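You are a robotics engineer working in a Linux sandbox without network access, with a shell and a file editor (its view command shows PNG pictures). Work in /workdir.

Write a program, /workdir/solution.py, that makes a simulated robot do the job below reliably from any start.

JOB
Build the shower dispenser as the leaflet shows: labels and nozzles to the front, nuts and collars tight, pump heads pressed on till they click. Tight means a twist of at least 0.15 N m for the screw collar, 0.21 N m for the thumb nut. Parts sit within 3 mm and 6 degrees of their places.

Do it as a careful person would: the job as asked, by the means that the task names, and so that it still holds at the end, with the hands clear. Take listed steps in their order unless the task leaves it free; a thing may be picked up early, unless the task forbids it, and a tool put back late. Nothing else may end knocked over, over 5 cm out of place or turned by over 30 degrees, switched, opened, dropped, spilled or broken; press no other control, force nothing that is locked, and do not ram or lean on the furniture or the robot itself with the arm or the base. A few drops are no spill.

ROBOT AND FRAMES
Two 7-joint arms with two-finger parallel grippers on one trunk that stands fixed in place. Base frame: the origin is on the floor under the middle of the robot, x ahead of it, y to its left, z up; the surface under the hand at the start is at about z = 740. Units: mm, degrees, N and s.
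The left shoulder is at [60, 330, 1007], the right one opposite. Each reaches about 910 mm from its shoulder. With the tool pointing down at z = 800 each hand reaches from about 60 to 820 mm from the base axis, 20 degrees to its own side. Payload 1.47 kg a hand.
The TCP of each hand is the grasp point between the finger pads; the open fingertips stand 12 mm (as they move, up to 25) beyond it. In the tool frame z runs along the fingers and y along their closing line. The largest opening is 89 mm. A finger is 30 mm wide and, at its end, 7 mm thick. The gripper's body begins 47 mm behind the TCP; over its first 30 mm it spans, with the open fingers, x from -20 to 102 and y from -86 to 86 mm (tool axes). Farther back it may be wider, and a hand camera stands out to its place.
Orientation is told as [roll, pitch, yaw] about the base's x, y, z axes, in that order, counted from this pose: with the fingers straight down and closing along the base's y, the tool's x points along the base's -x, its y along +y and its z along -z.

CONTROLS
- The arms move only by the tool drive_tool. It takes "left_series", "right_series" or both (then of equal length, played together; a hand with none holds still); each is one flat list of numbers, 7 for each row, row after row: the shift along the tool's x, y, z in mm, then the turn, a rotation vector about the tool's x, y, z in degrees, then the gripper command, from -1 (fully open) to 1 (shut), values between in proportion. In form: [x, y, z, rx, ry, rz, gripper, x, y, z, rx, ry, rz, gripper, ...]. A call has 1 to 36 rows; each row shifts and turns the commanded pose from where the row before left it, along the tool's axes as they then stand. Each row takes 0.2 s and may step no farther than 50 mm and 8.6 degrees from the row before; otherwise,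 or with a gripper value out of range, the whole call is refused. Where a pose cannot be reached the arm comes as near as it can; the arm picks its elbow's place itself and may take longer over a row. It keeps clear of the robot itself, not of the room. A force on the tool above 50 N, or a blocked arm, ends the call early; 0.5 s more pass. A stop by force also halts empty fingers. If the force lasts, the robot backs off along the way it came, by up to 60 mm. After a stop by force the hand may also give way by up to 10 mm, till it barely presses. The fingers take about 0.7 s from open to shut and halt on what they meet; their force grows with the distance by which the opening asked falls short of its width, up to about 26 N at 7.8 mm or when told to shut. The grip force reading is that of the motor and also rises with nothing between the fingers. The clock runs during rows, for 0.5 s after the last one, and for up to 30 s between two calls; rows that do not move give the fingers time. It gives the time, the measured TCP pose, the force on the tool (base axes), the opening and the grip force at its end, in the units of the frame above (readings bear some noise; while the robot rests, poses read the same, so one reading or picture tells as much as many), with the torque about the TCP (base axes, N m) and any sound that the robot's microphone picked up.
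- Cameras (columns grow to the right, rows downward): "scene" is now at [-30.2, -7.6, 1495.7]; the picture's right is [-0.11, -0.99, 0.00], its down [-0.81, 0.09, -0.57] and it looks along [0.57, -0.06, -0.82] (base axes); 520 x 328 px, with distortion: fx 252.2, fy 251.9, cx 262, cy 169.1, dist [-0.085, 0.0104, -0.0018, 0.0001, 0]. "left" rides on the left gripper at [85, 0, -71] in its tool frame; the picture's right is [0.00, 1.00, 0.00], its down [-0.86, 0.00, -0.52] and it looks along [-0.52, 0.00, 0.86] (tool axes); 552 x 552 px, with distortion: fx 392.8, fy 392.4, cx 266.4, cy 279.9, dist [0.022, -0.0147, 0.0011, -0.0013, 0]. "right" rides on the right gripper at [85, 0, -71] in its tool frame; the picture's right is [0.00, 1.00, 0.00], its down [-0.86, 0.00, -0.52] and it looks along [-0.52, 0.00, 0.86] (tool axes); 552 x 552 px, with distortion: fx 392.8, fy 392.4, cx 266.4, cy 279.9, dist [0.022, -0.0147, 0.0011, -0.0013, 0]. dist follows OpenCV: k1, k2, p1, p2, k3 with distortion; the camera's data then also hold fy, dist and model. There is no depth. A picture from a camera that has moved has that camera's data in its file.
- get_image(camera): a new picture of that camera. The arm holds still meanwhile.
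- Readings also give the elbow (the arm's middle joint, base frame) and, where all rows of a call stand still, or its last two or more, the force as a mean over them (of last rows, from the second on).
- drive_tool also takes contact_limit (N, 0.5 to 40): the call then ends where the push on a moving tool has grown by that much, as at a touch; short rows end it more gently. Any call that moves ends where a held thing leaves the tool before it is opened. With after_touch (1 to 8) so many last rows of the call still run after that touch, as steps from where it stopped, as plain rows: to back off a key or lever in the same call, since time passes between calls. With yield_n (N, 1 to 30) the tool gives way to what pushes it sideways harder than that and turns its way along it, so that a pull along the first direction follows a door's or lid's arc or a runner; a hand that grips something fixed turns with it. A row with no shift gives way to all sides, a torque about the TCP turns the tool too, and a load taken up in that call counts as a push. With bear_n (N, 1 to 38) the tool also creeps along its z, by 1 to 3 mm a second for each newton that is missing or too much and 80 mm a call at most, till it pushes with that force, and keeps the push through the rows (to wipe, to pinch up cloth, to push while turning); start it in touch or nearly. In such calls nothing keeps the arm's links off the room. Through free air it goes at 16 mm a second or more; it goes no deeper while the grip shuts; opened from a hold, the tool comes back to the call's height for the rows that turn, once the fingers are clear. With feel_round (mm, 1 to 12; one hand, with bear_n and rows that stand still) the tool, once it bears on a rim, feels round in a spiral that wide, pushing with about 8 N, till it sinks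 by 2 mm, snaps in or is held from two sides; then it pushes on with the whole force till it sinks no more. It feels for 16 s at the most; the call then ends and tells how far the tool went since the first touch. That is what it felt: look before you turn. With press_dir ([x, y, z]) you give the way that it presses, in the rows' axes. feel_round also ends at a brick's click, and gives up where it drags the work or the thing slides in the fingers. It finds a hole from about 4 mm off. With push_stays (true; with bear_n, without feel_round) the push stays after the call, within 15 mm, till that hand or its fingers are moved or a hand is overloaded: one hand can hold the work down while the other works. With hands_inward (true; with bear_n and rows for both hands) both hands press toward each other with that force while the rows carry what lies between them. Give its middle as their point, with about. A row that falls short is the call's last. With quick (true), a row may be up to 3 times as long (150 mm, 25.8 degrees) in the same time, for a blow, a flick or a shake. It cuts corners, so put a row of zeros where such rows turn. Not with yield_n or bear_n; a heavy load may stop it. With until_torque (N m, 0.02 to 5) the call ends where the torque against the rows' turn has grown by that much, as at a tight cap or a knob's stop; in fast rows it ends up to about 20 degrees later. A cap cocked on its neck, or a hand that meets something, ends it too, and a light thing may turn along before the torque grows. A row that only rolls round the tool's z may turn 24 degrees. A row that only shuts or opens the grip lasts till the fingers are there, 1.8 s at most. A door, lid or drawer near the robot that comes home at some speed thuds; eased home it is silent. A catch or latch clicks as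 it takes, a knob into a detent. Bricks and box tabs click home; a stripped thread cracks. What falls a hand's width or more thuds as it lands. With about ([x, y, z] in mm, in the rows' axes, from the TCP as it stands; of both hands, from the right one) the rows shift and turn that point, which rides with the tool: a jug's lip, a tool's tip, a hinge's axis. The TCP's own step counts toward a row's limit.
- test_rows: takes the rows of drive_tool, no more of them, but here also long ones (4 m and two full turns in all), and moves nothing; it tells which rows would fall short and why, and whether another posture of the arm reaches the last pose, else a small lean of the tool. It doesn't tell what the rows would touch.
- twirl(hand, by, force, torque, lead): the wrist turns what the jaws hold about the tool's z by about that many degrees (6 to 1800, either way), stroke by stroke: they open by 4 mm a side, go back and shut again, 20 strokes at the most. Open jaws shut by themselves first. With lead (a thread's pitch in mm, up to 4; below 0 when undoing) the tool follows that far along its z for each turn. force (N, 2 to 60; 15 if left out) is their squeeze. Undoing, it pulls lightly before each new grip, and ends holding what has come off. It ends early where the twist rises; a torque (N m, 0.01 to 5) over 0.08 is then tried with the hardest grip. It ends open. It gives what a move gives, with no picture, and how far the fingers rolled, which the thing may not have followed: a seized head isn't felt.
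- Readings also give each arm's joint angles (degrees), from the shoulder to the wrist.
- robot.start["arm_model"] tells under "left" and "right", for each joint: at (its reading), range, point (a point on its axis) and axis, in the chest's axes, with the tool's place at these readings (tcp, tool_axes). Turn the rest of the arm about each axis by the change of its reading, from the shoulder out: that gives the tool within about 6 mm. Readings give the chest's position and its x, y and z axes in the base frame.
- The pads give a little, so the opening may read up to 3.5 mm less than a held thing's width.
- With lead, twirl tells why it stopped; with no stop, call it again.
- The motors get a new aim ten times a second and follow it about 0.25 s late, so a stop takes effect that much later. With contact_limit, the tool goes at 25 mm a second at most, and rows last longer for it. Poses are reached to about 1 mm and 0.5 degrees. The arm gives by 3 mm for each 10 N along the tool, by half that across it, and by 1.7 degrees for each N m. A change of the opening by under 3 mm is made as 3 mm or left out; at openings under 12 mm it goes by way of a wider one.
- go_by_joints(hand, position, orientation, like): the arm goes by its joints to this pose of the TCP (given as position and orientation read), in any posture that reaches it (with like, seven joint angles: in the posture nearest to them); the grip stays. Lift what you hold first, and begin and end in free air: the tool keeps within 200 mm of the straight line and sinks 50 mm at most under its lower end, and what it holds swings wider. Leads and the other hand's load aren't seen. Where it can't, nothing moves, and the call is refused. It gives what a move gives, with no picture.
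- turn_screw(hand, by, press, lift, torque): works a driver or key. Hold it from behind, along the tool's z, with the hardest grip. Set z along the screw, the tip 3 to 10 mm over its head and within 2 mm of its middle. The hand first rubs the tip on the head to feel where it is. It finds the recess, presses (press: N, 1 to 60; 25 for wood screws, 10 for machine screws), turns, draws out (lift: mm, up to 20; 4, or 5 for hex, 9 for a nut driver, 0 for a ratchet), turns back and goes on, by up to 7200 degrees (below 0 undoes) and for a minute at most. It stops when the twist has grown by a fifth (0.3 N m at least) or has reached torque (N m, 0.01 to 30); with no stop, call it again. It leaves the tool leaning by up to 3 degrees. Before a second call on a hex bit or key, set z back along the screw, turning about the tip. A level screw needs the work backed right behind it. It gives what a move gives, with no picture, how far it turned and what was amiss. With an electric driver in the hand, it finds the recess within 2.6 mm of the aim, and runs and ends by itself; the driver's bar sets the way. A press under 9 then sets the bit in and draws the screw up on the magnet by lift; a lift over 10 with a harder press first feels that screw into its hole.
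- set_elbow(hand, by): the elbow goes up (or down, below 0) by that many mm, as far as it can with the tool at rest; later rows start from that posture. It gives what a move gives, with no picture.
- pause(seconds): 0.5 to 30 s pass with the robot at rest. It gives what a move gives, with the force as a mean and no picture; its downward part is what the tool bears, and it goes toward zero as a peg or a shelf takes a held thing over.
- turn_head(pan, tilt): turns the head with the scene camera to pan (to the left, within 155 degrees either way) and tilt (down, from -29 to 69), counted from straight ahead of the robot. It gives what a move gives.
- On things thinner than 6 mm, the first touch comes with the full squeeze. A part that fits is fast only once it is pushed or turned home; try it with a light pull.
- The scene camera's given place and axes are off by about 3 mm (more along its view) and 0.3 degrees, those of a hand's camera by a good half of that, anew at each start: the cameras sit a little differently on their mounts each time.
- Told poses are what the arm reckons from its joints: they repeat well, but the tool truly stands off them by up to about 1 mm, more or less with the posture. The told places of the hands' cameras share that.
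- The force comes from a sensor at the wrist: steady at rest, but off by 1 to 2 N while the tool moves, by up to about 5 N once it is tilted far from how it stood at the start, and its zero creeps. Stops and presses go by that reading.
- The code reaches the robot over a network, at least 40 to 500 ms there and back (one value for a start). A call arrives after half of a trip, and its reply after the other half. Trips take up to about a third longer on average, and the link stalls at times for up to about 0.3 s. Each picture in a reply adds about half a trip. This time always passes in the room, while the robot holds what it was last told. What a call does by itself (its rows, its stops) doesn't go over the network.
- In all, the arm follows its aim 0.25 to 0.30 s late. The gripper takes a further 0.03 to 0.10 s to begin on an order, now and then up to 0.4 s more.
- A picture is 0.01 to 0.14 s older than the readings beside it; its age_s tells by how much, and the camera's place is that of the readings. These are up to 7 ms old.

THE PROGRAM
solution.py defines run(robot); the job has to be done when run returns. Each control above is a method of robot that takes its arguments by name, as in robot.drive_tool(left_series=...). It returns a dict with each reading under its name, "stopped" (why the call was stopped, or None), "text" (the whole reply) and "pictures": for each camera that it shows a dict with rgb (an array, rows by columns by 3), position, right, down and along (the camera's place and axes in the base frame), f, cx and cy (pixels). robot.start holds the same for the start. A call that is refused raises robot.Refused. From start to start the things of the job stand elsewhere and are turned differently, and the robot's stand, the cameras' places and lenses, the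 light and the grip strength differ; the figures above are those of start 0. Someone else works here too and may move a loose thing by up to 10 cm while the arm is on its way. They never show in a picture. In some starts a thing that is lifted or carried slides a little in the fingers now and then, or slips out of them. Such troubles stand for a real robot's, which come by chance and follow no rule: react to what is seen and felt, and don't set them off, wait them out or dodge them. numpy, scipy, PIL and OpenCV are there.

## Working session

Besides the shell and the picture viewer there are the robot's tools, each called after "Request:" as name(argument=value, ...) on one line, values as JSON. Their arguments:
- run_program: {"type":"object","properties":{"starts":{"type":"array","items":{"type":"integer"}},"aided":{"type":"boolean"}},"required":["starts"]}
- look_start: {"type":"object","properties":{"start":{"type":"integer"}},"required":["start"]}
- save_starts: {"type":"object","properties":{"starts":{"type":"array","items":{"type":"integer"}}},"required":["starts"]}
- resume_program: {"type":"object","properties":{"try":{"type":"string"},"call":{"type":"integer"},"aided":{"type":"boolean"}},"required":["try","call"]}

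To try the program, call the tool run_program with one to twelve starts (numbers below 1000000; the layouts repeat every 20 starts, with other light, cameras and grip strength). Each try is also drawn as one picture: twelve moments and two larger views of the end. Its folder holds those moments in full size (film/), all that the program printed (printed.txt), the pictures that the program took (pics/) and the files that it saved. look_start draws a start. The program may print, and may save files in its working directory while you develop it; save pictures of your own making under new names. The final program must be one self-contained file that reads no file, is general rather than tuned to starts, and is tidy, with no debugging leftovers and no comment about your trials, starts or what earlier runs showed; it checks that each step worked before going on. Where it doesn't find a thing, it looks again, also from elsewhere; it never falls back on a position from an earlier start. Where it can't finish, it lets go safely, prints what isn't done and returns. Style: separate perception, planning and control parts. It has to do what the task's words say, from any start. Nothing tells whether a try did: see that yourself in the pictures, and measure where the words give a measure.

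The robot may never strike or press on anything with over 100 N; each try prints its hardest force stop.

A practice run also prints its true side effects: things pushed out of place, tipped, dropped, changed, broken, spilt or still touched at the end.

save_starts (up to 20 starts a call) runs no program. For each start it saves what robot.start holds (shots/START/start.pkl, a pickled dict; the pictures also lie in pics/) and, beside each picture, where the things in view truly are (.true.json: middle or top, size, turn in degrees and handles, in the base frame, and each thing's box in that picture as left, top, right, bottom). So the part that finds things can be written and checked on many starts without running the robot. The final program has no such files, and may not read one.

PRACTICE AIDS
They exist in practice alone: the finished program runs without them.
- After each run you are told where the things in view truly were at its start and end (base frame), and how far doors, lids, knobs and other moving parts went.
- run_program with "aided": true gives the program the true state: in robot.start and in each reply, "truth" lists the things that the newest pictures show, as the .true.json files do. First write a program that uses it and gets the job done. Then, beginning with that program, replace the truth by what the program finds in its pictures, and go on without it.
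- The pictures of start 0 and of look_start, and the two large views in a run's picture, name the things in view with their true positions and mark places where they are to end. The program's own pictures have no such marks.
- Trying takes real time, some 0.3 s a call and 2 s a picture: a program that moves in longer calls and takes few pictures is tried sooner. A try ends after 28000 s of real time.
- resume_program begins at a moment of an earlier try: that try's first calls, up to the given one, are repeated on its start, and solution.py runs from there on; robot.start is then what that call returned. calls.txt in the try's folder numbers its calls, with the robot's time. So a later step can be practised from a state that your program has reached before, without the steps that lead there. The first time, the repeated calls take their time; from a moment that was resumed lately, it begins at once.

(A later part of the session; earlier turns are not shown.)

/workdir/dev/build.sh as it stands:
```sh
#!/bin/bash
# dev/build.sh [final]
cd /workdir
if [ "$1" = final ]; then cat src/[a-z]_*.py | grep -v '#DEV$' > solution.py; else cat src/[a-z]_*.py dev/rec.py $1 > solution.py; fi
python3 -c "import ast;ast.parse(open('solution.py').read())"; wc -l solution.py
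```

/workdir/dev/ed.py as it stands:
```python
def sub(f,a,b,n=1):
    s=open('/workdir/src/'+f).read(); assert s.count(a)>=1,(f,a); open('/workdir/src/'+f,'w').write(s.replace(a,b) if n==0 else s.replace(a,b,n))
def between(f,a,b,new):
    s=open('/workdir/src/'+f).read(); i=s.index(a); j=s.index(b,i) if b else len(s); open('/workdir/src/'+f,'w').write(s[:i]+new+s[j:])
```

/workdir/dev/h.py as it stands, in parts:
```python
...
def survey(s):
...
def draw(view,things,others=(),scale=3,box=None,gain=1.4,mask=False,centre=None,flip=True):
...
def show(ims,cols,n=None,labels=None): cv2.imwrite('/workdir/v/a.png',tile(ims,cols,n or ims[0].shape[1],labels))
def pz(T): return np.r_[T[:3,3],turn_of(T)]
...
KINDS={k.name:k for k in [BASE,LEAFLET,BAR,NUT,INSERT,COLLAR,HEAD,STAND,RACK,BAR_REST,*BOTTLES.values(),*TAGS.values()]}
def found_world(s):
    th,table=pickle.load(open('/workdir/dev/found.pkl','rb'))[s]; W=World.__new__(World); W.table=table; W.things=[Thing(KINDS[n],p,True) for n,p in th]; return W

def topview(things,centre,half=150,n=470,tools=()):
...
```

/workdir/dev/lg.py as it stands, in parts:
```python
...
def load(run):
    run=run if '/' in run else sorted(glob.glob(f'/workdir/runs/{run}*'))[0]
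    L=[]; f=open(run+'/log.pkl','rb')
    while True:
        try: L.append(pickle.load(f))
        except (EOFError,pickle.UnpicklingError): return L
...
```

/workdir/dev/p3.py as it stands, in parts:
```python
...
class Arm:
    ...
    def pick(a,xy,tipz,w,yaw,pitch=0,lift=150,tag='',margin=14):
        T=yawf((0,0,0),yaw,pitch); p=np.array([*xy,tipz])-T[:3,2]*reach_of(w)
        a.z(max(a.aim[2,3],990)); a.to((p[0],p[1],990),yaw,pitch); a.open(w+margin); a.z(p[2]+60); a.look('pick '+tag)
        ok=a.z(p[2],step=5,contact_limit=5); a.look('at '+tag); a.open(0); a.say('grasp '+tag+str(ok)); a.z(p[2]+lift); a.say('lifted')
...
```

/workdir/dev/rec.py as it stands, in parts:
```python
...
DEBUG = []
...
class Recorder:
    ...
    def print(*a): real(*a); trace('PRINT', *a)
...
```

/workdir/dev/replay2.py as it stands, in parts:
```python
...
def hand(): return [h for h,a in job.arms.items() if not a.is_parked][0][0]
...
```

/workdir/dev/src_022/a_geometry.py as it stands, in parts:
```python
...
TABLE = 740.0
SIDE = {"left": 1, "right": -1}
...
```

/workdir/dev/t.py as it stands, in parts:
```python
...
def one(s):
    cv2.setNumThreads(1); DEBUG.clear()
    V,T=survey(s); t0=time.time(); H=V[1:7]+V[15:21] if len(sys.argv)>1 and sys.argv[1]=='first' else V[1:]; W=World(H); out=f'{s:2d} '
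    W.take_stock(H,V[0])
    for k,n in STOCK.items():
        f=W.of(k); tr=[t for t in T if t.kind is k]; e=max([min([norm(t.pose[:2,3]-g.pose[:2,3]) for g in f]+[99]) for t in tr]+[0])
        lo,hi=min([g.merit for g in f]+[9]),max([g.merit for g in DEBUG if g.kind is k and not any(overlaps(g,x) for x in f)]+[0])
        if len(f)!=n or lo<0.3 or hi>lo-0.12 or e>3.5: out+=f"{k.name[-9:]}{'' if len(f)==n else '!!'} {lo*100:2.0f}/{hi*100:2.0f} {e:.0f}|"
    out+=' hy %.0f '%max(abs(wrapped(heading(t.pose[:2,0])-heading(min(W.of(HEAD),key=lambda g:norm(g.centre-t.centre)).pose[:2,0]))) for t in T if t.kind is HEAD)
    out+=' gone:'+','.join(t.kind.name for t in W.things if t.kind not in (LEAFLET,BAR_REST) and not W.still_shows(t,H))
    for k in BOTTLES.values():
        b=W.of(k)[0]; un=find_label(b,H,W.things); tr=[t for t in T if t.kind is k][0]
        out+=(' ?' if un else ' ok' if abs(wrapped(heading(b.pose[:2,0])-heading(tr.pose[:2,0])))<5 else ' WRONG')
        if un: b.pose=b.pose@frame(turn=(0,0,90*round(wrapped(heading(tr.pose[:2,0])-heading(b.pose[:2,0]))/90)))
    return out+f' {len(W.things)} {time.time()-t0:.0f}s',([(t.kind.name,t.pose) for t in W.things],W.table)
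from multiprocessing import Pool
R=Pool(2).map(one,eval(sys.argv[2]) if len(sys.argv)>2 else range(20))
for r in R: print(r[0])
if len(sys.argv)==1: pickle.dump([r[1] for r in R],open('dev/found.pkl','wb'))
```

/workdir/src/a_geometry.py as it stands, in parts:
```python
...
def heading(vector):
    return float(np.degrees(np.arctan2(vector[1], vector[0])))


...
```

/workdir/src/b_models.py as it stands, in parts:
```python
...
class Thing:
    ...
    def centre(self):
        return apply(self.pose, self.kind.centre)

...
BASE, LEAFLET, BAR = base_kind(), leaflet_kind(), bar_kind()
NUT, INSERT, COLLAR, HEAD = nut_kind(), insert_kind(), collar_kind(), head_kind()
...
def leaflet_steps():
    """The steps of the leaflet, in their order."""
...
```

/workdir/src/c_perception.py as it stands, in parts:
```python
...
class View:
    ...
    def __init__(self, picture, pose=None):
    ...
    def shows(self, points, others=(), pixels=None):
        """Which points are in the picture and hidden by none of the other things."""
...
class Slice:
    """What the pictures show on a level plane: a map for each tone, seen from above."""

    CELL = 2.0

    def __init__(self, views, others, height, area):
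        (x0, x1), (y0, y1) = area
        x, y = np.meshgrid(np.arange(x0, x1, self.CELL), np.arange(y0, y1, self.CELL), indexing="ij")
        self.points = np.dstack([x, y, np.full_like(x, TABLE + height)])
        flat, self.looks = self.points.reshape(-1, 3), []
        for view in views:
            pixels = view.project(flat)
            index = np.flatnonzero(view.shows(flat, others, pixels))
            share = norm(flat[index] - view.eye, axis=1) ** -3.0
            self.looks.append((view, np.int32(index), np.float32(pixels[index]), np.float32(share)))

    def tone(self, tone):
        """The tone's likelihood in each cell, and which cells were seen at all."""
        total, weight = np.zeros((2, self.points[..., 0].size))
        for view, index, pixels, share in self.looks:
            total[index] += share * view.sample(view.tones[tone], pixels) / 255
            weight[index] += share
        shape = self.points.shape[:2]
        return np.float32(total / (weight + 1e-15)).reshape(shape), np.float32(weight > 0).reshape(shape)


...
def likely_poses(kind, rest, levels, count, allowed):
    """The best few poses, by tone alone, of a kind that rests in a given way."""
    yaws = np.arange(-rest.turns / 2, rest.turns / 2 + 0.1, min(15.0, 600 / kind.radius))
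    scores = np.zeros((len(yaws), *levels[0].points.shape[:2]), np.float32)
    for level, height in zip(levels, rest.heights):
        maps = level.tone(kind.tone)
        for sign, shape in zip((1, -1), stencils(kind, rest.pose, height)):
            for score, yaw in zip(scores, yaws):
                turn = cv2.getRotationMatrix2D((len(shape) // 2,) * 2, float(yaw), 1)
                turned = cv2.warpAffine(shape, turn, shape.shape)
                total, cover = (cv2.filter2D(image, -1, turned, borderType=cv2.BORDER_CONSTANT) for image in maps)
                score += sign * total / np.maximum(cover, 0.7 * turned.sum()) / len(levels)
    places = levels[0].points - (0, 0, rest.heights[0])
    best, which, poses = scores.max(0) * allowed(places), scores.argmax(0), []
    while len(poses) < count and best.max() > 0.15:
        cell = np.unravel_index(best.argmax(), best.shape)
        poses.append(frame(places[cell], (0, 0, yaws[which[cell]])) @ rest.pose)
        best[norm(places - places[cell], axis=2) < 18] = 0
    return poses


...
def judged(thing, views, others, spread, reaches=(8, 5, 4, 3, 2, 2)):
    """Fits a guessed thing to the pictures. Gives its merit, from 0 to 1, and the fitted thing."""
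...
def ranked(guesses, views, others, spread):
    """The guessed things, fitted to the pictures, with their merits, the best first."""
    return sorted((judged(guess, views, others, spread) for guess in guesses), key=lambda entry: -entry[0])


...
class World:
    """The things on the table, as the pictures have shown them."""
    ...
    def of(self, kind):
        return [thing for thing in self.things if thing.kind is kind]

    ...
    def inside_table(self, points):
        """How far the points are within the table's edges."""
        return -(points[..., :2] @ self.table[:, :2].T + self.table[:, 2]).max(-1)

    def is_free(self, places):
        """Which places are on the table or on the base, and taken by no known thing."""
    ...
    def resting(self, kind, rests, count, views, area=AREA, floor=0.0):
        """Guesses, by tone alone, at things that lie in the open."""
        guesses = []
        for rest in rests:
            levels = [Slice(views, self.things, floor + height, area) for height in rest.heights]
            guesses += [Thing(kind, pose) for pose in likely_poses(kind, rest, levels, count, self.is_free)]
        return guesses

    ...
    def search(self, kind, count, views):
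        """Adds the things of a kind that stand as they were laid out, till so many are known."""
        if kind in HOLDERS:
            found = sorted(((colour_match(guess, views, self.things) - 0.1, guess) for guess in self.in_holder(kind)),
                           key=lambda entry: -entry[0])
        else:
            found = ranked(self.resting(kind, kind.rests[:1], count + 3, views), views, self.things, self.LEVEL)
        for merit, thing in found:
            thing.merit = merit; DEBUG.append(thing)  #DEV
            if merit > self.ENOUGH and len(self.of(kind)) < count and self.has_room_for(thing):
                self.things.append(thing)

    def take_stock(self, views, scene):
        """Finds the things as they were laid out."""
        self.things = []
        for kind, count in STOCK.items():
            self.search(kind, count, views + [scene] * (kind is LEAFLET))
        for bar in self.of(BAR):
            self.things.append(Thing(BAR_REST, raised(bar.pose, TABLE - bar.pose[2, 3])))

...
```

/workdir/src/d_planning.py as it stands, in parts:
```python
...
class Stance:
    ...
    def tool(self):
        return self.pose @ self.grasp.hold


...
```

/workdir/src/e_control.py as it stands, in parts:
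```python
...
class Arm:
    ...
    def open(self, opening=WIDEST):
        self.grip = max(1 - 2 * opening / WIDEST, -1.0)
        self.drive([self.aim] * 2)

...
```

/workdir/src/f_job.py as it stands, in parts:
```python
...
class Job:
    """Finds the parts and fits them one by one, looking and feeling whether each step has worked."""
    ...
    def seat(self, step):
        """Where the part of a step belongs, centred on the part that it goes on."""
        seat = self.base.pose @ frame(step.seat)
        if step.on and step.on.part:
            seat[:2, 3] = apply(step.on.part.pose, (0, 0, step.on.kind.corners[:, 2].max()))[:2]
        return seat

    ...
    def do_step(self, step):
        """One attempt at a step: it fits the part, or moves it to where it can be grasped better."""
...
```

```bash
cd /workdir && cat > /tmp/d1.py <<'E'
exec(open('/workdir/dev/h.py').read())
s=int(sys.argv[1]); V,T=survey(s)
for i,v in enumerate(V): print(i,v.camera,pz(v.tool)[:3] if i else '', round(heading(v.tool[:3,1])-90) if i else '')
H=V[1:]; W=World(H); W.take_stock(H,V[0])
for t in T:
    if t.kind is HEAD: print('true',pz(t.pose), judged(t,H,W.things,W.LEVEL)[0])
for g in DEBUG:
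    if g.kind is HEAD: print(pz(g.pose),g.merit,g in W.things)
print(pz(W.of(LEAFLET)[0].pose))
cv2.imwrite('v/a.png',topview(W.things,(550,0),550,900))
E
python3 /tmp/d1.py 14
```

```text
0 scene  
1 left [ 299.6  349.9 1079.4] 20
2 left [ 470.5  350.1 1079.3] 15
3 left [ 639.9  349.8 1080.8] 15
4 left [ 640.5  111.1 1080.2] 0
5 left [ 470.7  109.6 1079.4] 0
6 left [ 300.   109.9 1079.2] 0
7 right [ 299.5 -350.1 1079.8] -20
8 right [ 469.5 -350.1 1079.8] -15
9 right [ 639.5 -350.4 1079.7] -15
10 right [ 640.3 -110.9 1080.1] 0
11 right [ 470.8 -110.  1079.8] 0
12 right [ 300.5 -109.9 1078.7] 0
true [ 676.66 -249.82  740.     -0.     -0.   -170.  ] 0.3943442761447202
true [ 626.27 -337.46  740.      0.      0.    -38.  ] 0.48760592884069925
true [ 497.18 -267.73  740.      0.      0.     78.  ] 0.46796039187060223
[ 625.2  -337.37  740.      0.      0.    -35.81] 0.49122641218089863 True
[ 495.28 -266.8   740.      0.      0.     72.38] 0.464969931384309 True
[ 625.16 -337.31  740.     -0.     -0.   -169.02] 0.26260218655785333 False
[ 857.07 -332.12  740.      0.      0.      3.86] 0.21068836769619886 False
[773.49  58.09 740.     0.     0.    76.7 ] 0.14197880657102477 False
[773.19  58.15 740.     0.     0.   -42.78] 0.12108002578338962 False
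[ 817.82 -137.78  740.      0.      0.     12.13]
```

View /workdir/v/a.png

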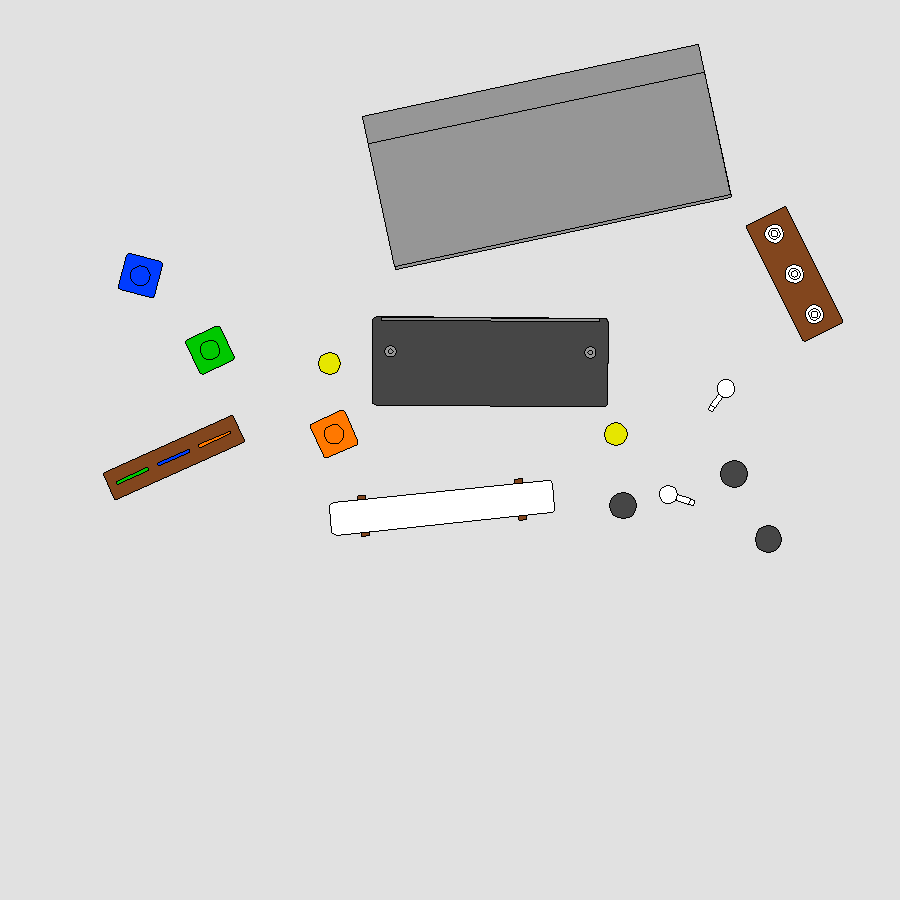

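```bash
cd /workdir && python3 - <<'E'
exec(open('dev/ed.py').read())
sub('c_perception.py','best[norm(places - places[cell], axis=2) < 18] = 0','best[norm(places - places[cell], axis=2) < 25] = 0')
sub('c_perception.py','found = ranked(self.resting(kind, kind.rests[:1], count + 3, views), views, self.things, self.LEVEL)','found = ranked(self.resting(kind, kind.rests[:1], 3 * count + 1, views), views, self.things, self.LEVEL)')
s=open('dev/t.py').read()
s=s.replace("H=V[1:7]+V[15:21] if len(sys.argv)>1 and sys.argv[1]=='first' else V[1:]","H=V[1:]").replace("eval(sys.argv[2]) if len(sys.argv)>2","eval(sys.argv[1]) if len(sys.argv)>1")
open('dev/t.py','w').write(s)
E
time python3 dev/t.py
```

```text
 0  hy 4  gone: ok ok ok 23 54s
 1  hy 4  gone: ? ok ? 23 52s
 2  hy 6  gone: ok ok ok 23 44s
 3  hy 5  gone: ? ? ok 23 53s
 4  hy 3  gone: ok ? ? 23 51s
 5  hy 5  gone: ? ok ? 23 46s
 6  hy 4  gone: ok ? ok 23 50s
 7 pump head!! 34/23 99| hy 9  gone: ? ok ok 22 48s
 8  hy 3  gone: ok ok ok 23 48s
 9  hy 5  gone: ? ? ok 23 48s
10  hy 4  gone: ? ? ? 23 44s
11  hy 6  gone: ok ok ? 23 45s
12  hy 4  gone: ok ok ok 23 45s
13  hy 4  gone: ok ok ? 23 43s
14  hy 6  gone: ok ok ok 23 49s
15 mp insert 82/ 0 4| hy 3  gone: ok ? ok 23 47s
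16  hy 5  gone: ok ? ok 23 52s
17  hy 3  gone: ok ? ok 23 50s
18  hy 7  gone: ? ? ? 23 34s
19  hy 6  gone: ? ok ? 23 27s
real	8m16.795s
user	15m51.129s
sys	0m8.852s
```

```bash
cd /workdir && cat >> /tmp/d1.py <<'E'
miss=[t for t in T if t.kind is HEAD and min(norm(t.centre-g.centre) for g in W.of(HEAD))>10]
for t in miss:
    print('free',W.is_free(np.array([[*t.centre[:2],TABLE]])), W.inside_table(t.centre))
    vs=[v for v in H if v.shows(t.centre[None])[0]]
    show([draw(v,[t],W.things,scale=3,box=300) for v in vs],4)
E
python3 /tmp/d1.py 7 | tail -16
```

```text
12 right [ 300.5 -109.6 1079.1] 0
true [ 479.34 -105.82  740.      0.      0.    -10.  ] 0.3307884189387434
true [ 586.76 -174.8   740.      0.      0.    -69.  ] 0.3200754494978732
true [374.87 -93.59 740.     0.     0.   -20.  ] 0.40321367693378735
[374.07 -94.42 740.     0.     0.   -19.07] 0.42151013966113415 True
[ 587.78 -177.03  740.      0.      0.    -59.89] 0.3365932863686318 True
[729.88 -87.15 740.     0.     0.   114.48] 0.23310101505595512 False
[727.07 -87.6  740.     0.     0.    -3.5 ] 0.22102094877642117 False
[376.42 -95.33 740.     0.     0.   147.32] 0.17530999953818943 False
[795.09 336.89 740.     0.     0.   -87.4 ] 0.1479856978736799 False
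[637.26 302.24 740.     0.     0.   -20.72] 0.1395886838209052 False
[682.87 107.94 740.     0.     0.    -6.32] 0.13834245900815828 False
[672.55 155.49 740.     0.     0.    22.77] 0.1318157629727414 False
[731.59 323.06 740.    -0.    -0.   -90.99] 0.1072251710606034 False
[680.57 105.89 740.     0.     0.    12.7 ]
free [ True] 238.41530785360908
```

View /workdir/v/a.png

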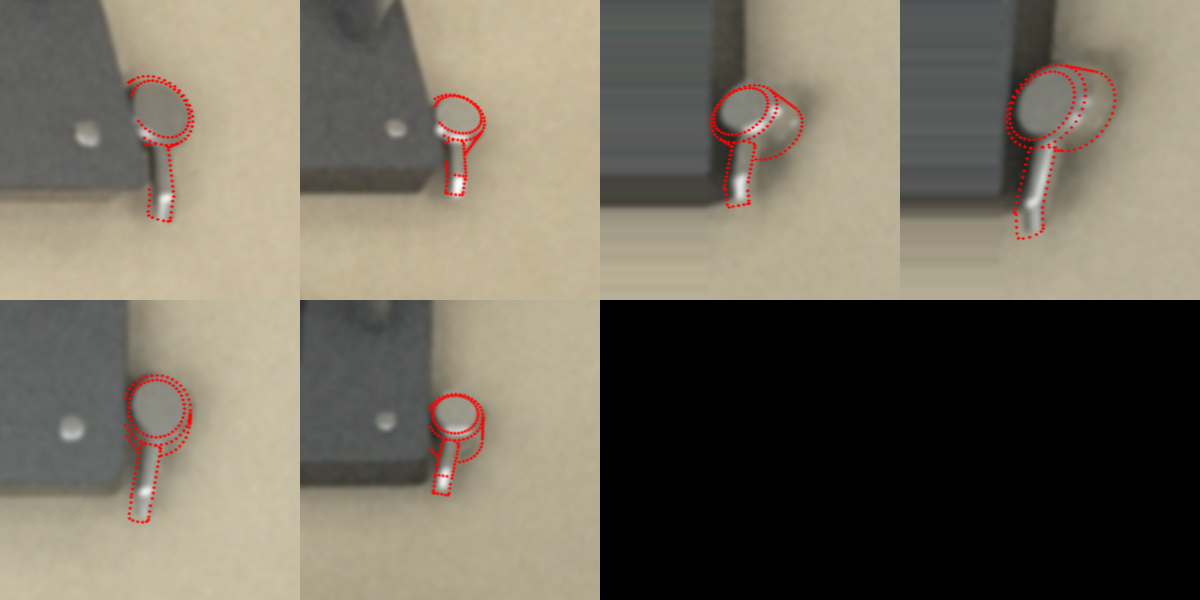

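```bash
cd /workdir && cat > /tmp/d2.py <<'E'
exec(open('/workdir/dev/h.py').read())
s=int(sys.argv[1]); V,T=survey(s); H=V[1:]; W=found_world(s); W.things=[t for t in W.things if t.kind is not HEAD]
area=((330,900),(-300,400))
L=[Slice(H,W.things,h,area) for h in HEAD.rests[0].heights]
ims=[]
for l in L:
    m,seen=l.tone('pale'); im=np.dstack([m*255,m*255,m*255+60*(1-seen)]).clip(0,255).astype(np.uint8)
    fr=W.is_free(l.points*(1,1,0)+(0,0,TABLE)); im[...,0]=np.where(fr,im[...,0],np.maximum(im[...,0],90))
    ims.append(cv2.resize(im[::-1,::-1],None,fx=2,fy=2,interpolation=cv2.INTER_NEAREST))
cv2.imwrite('v/a.png',np.hstack(ims))
for p in likely_poses(HEAD,HEAD.rests[0],L,25,W.is_free): print(pz(p),end=' ')
E
python3 /tmp/d2.py 7
```

```text
[374.93 -92.93 740.     0.     0.   -15.  ] [725.32 -88.   740.     0.     0.     0.  ] [ 584.93 -174.93  740.      0.      0.    -75.  ] [638.93 303.07 740.     0.     0.   -15.  ] [730.   324.68 740.     0.     0.   -90.  ] [730.34 -90.2  740.     0.     0.   120.  ] [681.32 108.   740.     0.     0.     0.  ] [877.07 -63.07 740.     0.     0.   165.  ] [376.2  -96.34 740.     0.     0.   150.  ] [670.93 152.93 740.     0.     0.    15.  ] [794.   338.68 740.     0.     0.   -90.  ] [ 587.07 -177.07  740.      0.      0.    105.  ] [ 478.93 -108.93  740.      0.      0.    -15.  ] [756.   330.68 740.     0.     0.   -90.  ] [642.93 280.93 740.     0.     0.    15.  ] [651.8  239.66 740.     0.     0.    30.  ] [ 701.07  321.07  740.     -0.     -0.   -105.  ] [854.   -64.68 740.     0.     0.    90.  ] [655.8  213.66 740.     0.     0.    30.  ] [ 644.34  308.2   740.     -0.     -0.   -120.  ] [656. 190. 740.   0.   0.  45.] [828.   -68.68 740.     0.     0.    90.  ] [708.   -55.32 740.     0.     0.   -90.  ] [ 482.2  -108.34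  740.      0.      0.    150.  ] [686.    42.68 740.     0.     0.   -90.  ] 
```

View /workdir/v/a.png

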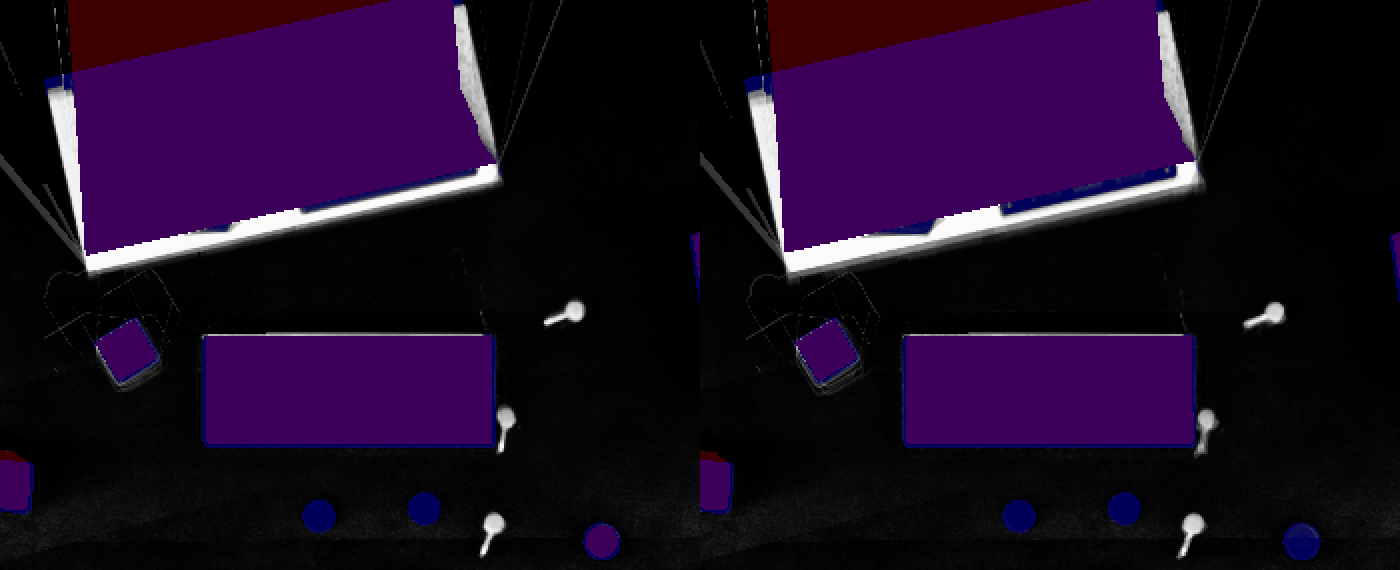

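```bash
cd /workdir && cat > /tmp/d2.py <<'E'
exec(open('/workdir/dev/h.py').read())
ims=[]
for s in (7,14):
    V,T=survey(s); H=V[1:]; W=found_world(s); l=W.of(LEAFLET)[0]
    print(pz(l.pose),judged(l,V,W.things,W.LEVEL)[0])
    ims+=[draw(v,[l],scale=1) for v in (V[3],V[4],V[10])]
show(ims,3)
E
python3 /tmp/d2.py 7
```

```text
[680.57 105.89 740.     0.     0.    12.7 ] 0.5118877450989591
[ 817.82 -137.78  740.      0.      0.     12.13] 0.4994800651794175
```

View /workdir/v/a.png

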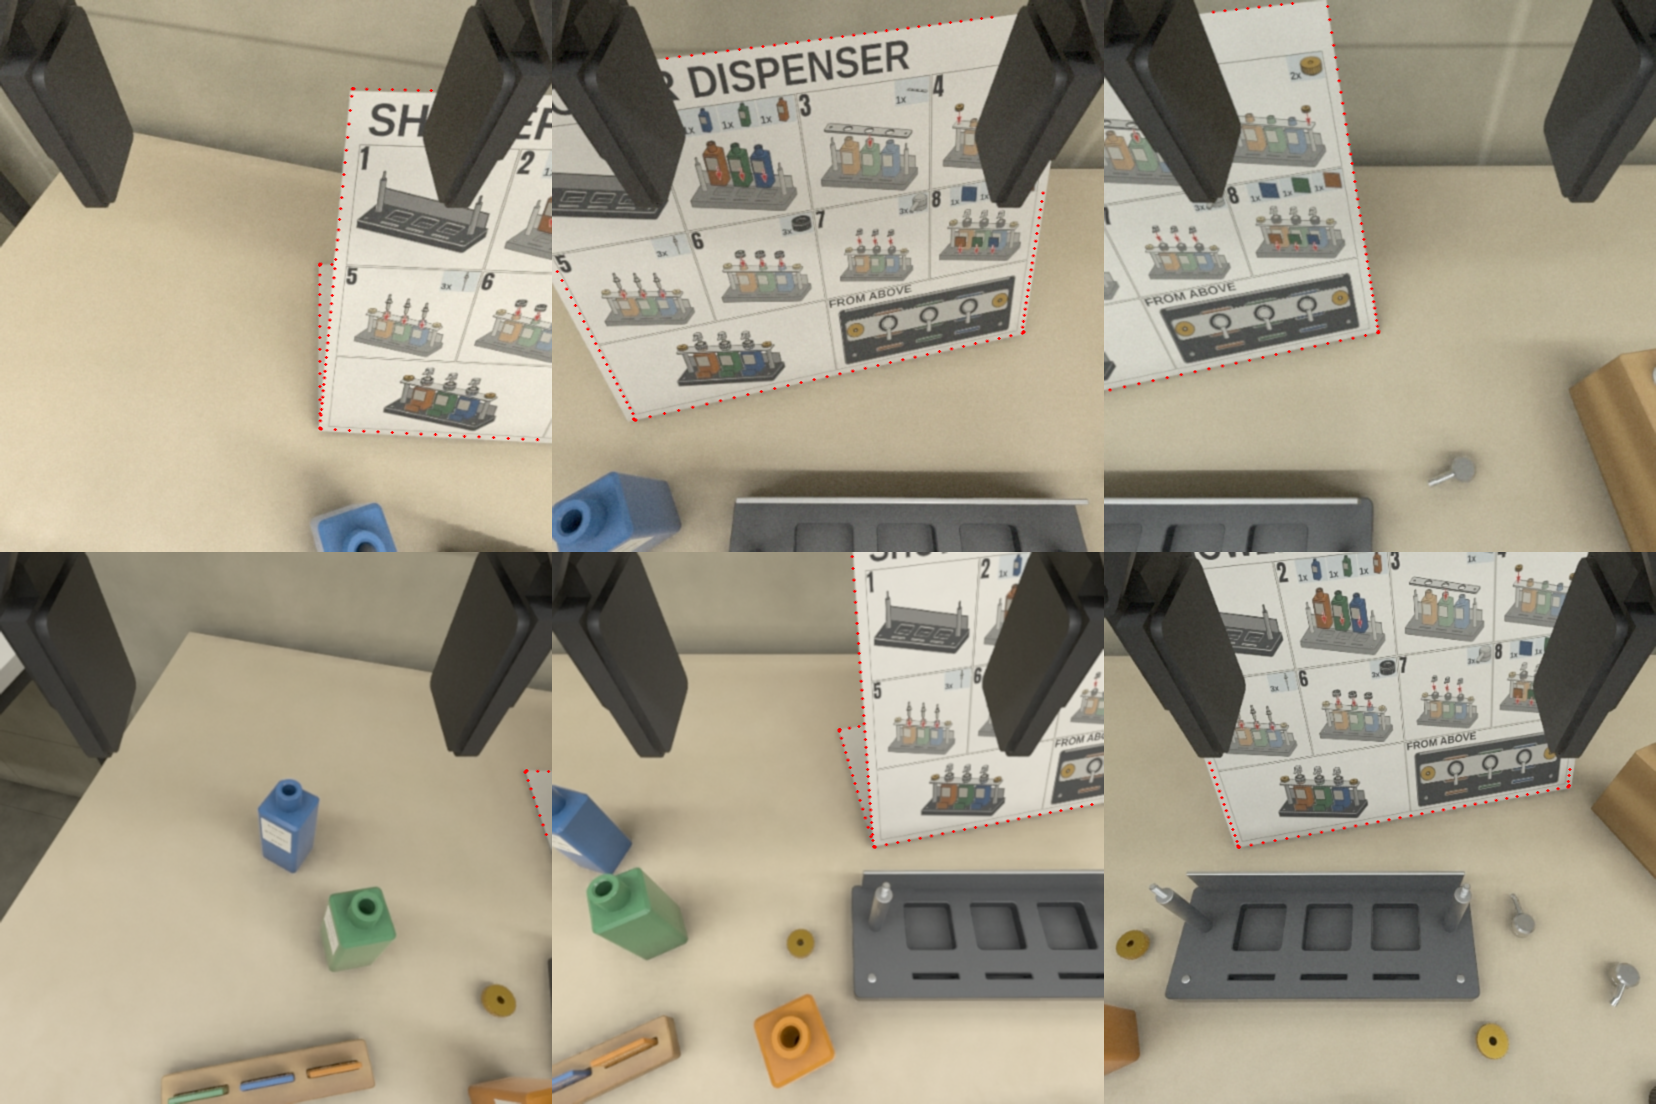

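```bash
cd /workdir && python3 - <<'E'
exec(open('dev/ed.py').read())
sub('c_perception.py','''    """What the pictures show on a level plane: a map for each tone, seen from above."""''','''    """What the pictures show on a level plane, unless against a backdrop: a map for each tone."""''')
sub('c_perception.py','def __init__(self, views, others, height, area):','def __init__(self, views, others, height, area, backdrops=()):')
sub('c_perception.py','''            index = np.flatnonzero(view.shows(flat, others, pixels))
''','''            beyond = flat + (flat - view.eye) * height / (view.eye[2] - TABLE - height)
            index = np.flatnonzero(view.shows(flat, others, pixels) & view.shows(beyond, backdrops, pixels))
''')
sub('c_perception.py','''        guesses = []
        for rest in rests:
            levels = [Slice(views, self.things, floor + height, area) for height in rest.heights]''','''        guesses, backdrops = [], self.of(LEAFLET) if kind.tone == "pale" else []
        for rest in rests:
            levels = [Slice(views, self.things, floor + height, area, backdrops) for height in rest.heights]''')
E
cat > dev/t3.py <<'E'
exec(open('/workdir/dev/h.py').read())
print({k.name:len(k.grasps) for k in KINDS.values()})
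class FakeArm:
    def can_follow(s,r): return True
def one(s):
    cv2.setNumThreads(1)
    W=found_world(s); out=f'{s:2d} '; t0=time.time()
    job=Job.__new__(Job); job.steps=leaflet_steps(); job.world=W; job.tried=collections.Counter(); job.arms={h:FakeArm() for h in SIDE}
    job.in_doubt=job.room_made=False; log=[]
    def relay(plan,step):
        log.append(f'[R {plan.thing.kind.name[-6:]} {plan.cost:.0f}]'); plan.thing.pose=plan.place.pose
    def fit_part(plan,step):
        tilt=np.degrees(np.arcsin(plan.pick.tool[2,0]))
        log.append(f'{plan.pick.hand[0]}{plan.cost:.0f}'+(f'/{tilt:.0f}' if abs(tilt)>1 else ''))
        plan.thing.pose=job.seat(step); step.part=plan.thing
    job.relay,job.fit_part=relay,fit_part
    job.survey=lambda step: log.append('SURVEY')
    for st in job.steps:
        for _ in range(4):
            if st.part: break
            try: job.do_step(st)
            except Trouble as e: log.append(f'!!{e}'); break
        if not st.part: break
    return out+' '.join(log)+f' {time.time()-t0:.0f}s'
from multiprocessing import Pool
for r in Pool(2).imap(one,eval(sys.argv[1]) if len(sys.argv)>1 else range(20)): print(r,flush=True)
E
python3 - <<'E'
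s=open('/workdir/dev/t.py').read()
s=s.replace("if len(sys.argv)==1: pickle.dump([r[1] for r in R],open('dev/found.pkl','wb'))","""F=pickle.load(open('dev/found.pkl','rb'))
for r in R: F[int(r[0][:2])]=r[1]
pickle.dump(F,open('dev/found.pkl','wb'))""")
open('/workdir/dev/t.py','w').write(s)
E
python3 dev/t.py "[7,14,16,13]"; time python3 dev/t3.py
```

```text
 7 pump head 33/22 2| hy 9  gone: ? ok ok 23 58s
14  hy 6  gone: ok ok ok 23 57s
16  hy 5  gone: ok ? ok 23 51s
13 pump head 37/26 2| hy 4  gone: ok ok ? 23 53s
{'base': 0, 'leaflet': 0, 'locking bar': 6, 'thumb nut': 300, 'pump insert': 117, 'screw collar': 185, 'pump head': 558, 'stand of the inserts': 0, 'rack of the tags': 0, 'rest of the bar': 0, 'orange bottle': 108, 'green bottle': 108, 'blue bottle': 108, 'orange tag': 40, 'green tag': 40, 'blue tag': 40}
 0 l2 l2 l3/15 r2 r0 r3 r0 r0 r0 r0 r0 r0 r0 r0 r3 l11/-32 l11/-32 l6/-32 26s
 1 [R p head 10] l2 l4/15 l6/-15 r2 l0 r0 r2/-15 r0 r0 r0 r0 r4 r1 r3 r5 l11/-32 l11/-32 l5/-32 36s
 2 l2 l2 l4 r2 l0 r0 r0 r0 r0 r0 r0 r1 r0 r0 r4 l11/-32 l11/-32 l6/-32 19s
 3 [R p head 10] l2 l2 l2 l2 l0 r0 r0 r0 r0 l0 r0 r1 r0 r0 r2 l11/-32 l11/-32 l6/-32 21s
 4 l2 l2 l2 l3 l0 l0 r2 r0 r0 l0 l0 r0 r0 l0 r0 l12/-32 l11/-32 l6/-32 15s
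 5 [R p head 17] l2 l2 l2 l2 l0 r0 r2/-15 r1 r0 l0 r0 r1 l0 r0 l1 l11/-32 l11/-32 l5/-32 22s
 6 l2 l2 l2 l2 l2 l5/-15 r4/-15 r2/-15 r1 l0 l0 r0 l0 r3 r10/-15 l11/-32 l11/-32 l6/-32 37s
 7 [R p head 14] l2 l2 l2 l2 l0 l0 r1 r0 r0 r0 r0 r1 r0 r0 r4 l11/-32 l11/-32 l6/-32 23s
 8 [R p head 8] [R p head 15] l2 l2 l2 l2 l0 l1 r2 r0 r0 r0 r0 r0 r0 r0 r1 l11/-32 l11/-32 l6/-32 32s
 9 l2 l2 l2 l2 r0 l0 r0 r0 r0 r0 r0 r3 l0 r0 l5/-15 l11/-32 l11/-32 l6/-32 26s
10 l2 l2 l2 l2 r0 l2 r0 r0 r0 l0 l0 r0 r0 r1 r3 l11/-32 l11/-32 l6/-32 19s
11 l5 l2 l2 l2 l0 r1 r0 r0 r0 l0 l0 r0 r0 r0 r4/15 l11/-32 l11/-32 l6/-32 17s
12 [R p head 4] r2 l2 l2 l2 r0 r1 r0 r0 r0 l0 r0 r4 r0 r1 r3 l11/-32 l11/-32 l6/-32 31s
13 l2 r2 l3 r2 l0 r0 r0 r0 r0 l0 r0 r3 l0 r0 r5/15 l11/-32 l11/-32 l6/-32 21s
14 [R p head 3] l2 l5/-15 l10/30 r2 r2/-15 l7/-30 r2/-15 r2/-15 r6/-30 l3 r1 r0 l3 r1 r1 l11/-32 l11/-32 l5/-32 43s
15 l2 r2 l2 r2 r0 l2/-15 r0 r0 r0 r0 l0 r0 r0 r2 r7/-15 l11/-32 l11/-32 l6/-32 26s
16 l2 l4/-15 r4/15 r2 r0 r2 r1 r0 r2/-15 r0 r0 r0 r2 r3 r9/-15 l11/-32 l11/-32 l6/-32 30s
17 [R p head 1] [R p head 15] l4/-15 [R bottle 2] l2 l4/15 l2 l0 r0 r2/-15 r2/-15 r0 l0 r0 r0 l1 r0 r1 l11/-32 l11/-32 l5/-32 32s
18 l2 l2 l2 l2 l0 r0 r2/-15 r1 r0 l0 r0 r0 l0 r1 r2 l11/-32 l11/-32 l6/-32 14s
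19 l2 l2 l2 r2 r0 r2 r0 r0 r0 l0 l0 r1 r0 r2 r7/-15 r11/-32 l11/-32 l6/-32 26s
real	4m30.159s
user	8m34.228s
sys	0m0.088s
```

```bash
cd /workdir && dev/build.sh
```

```text
1959 solution.py
```

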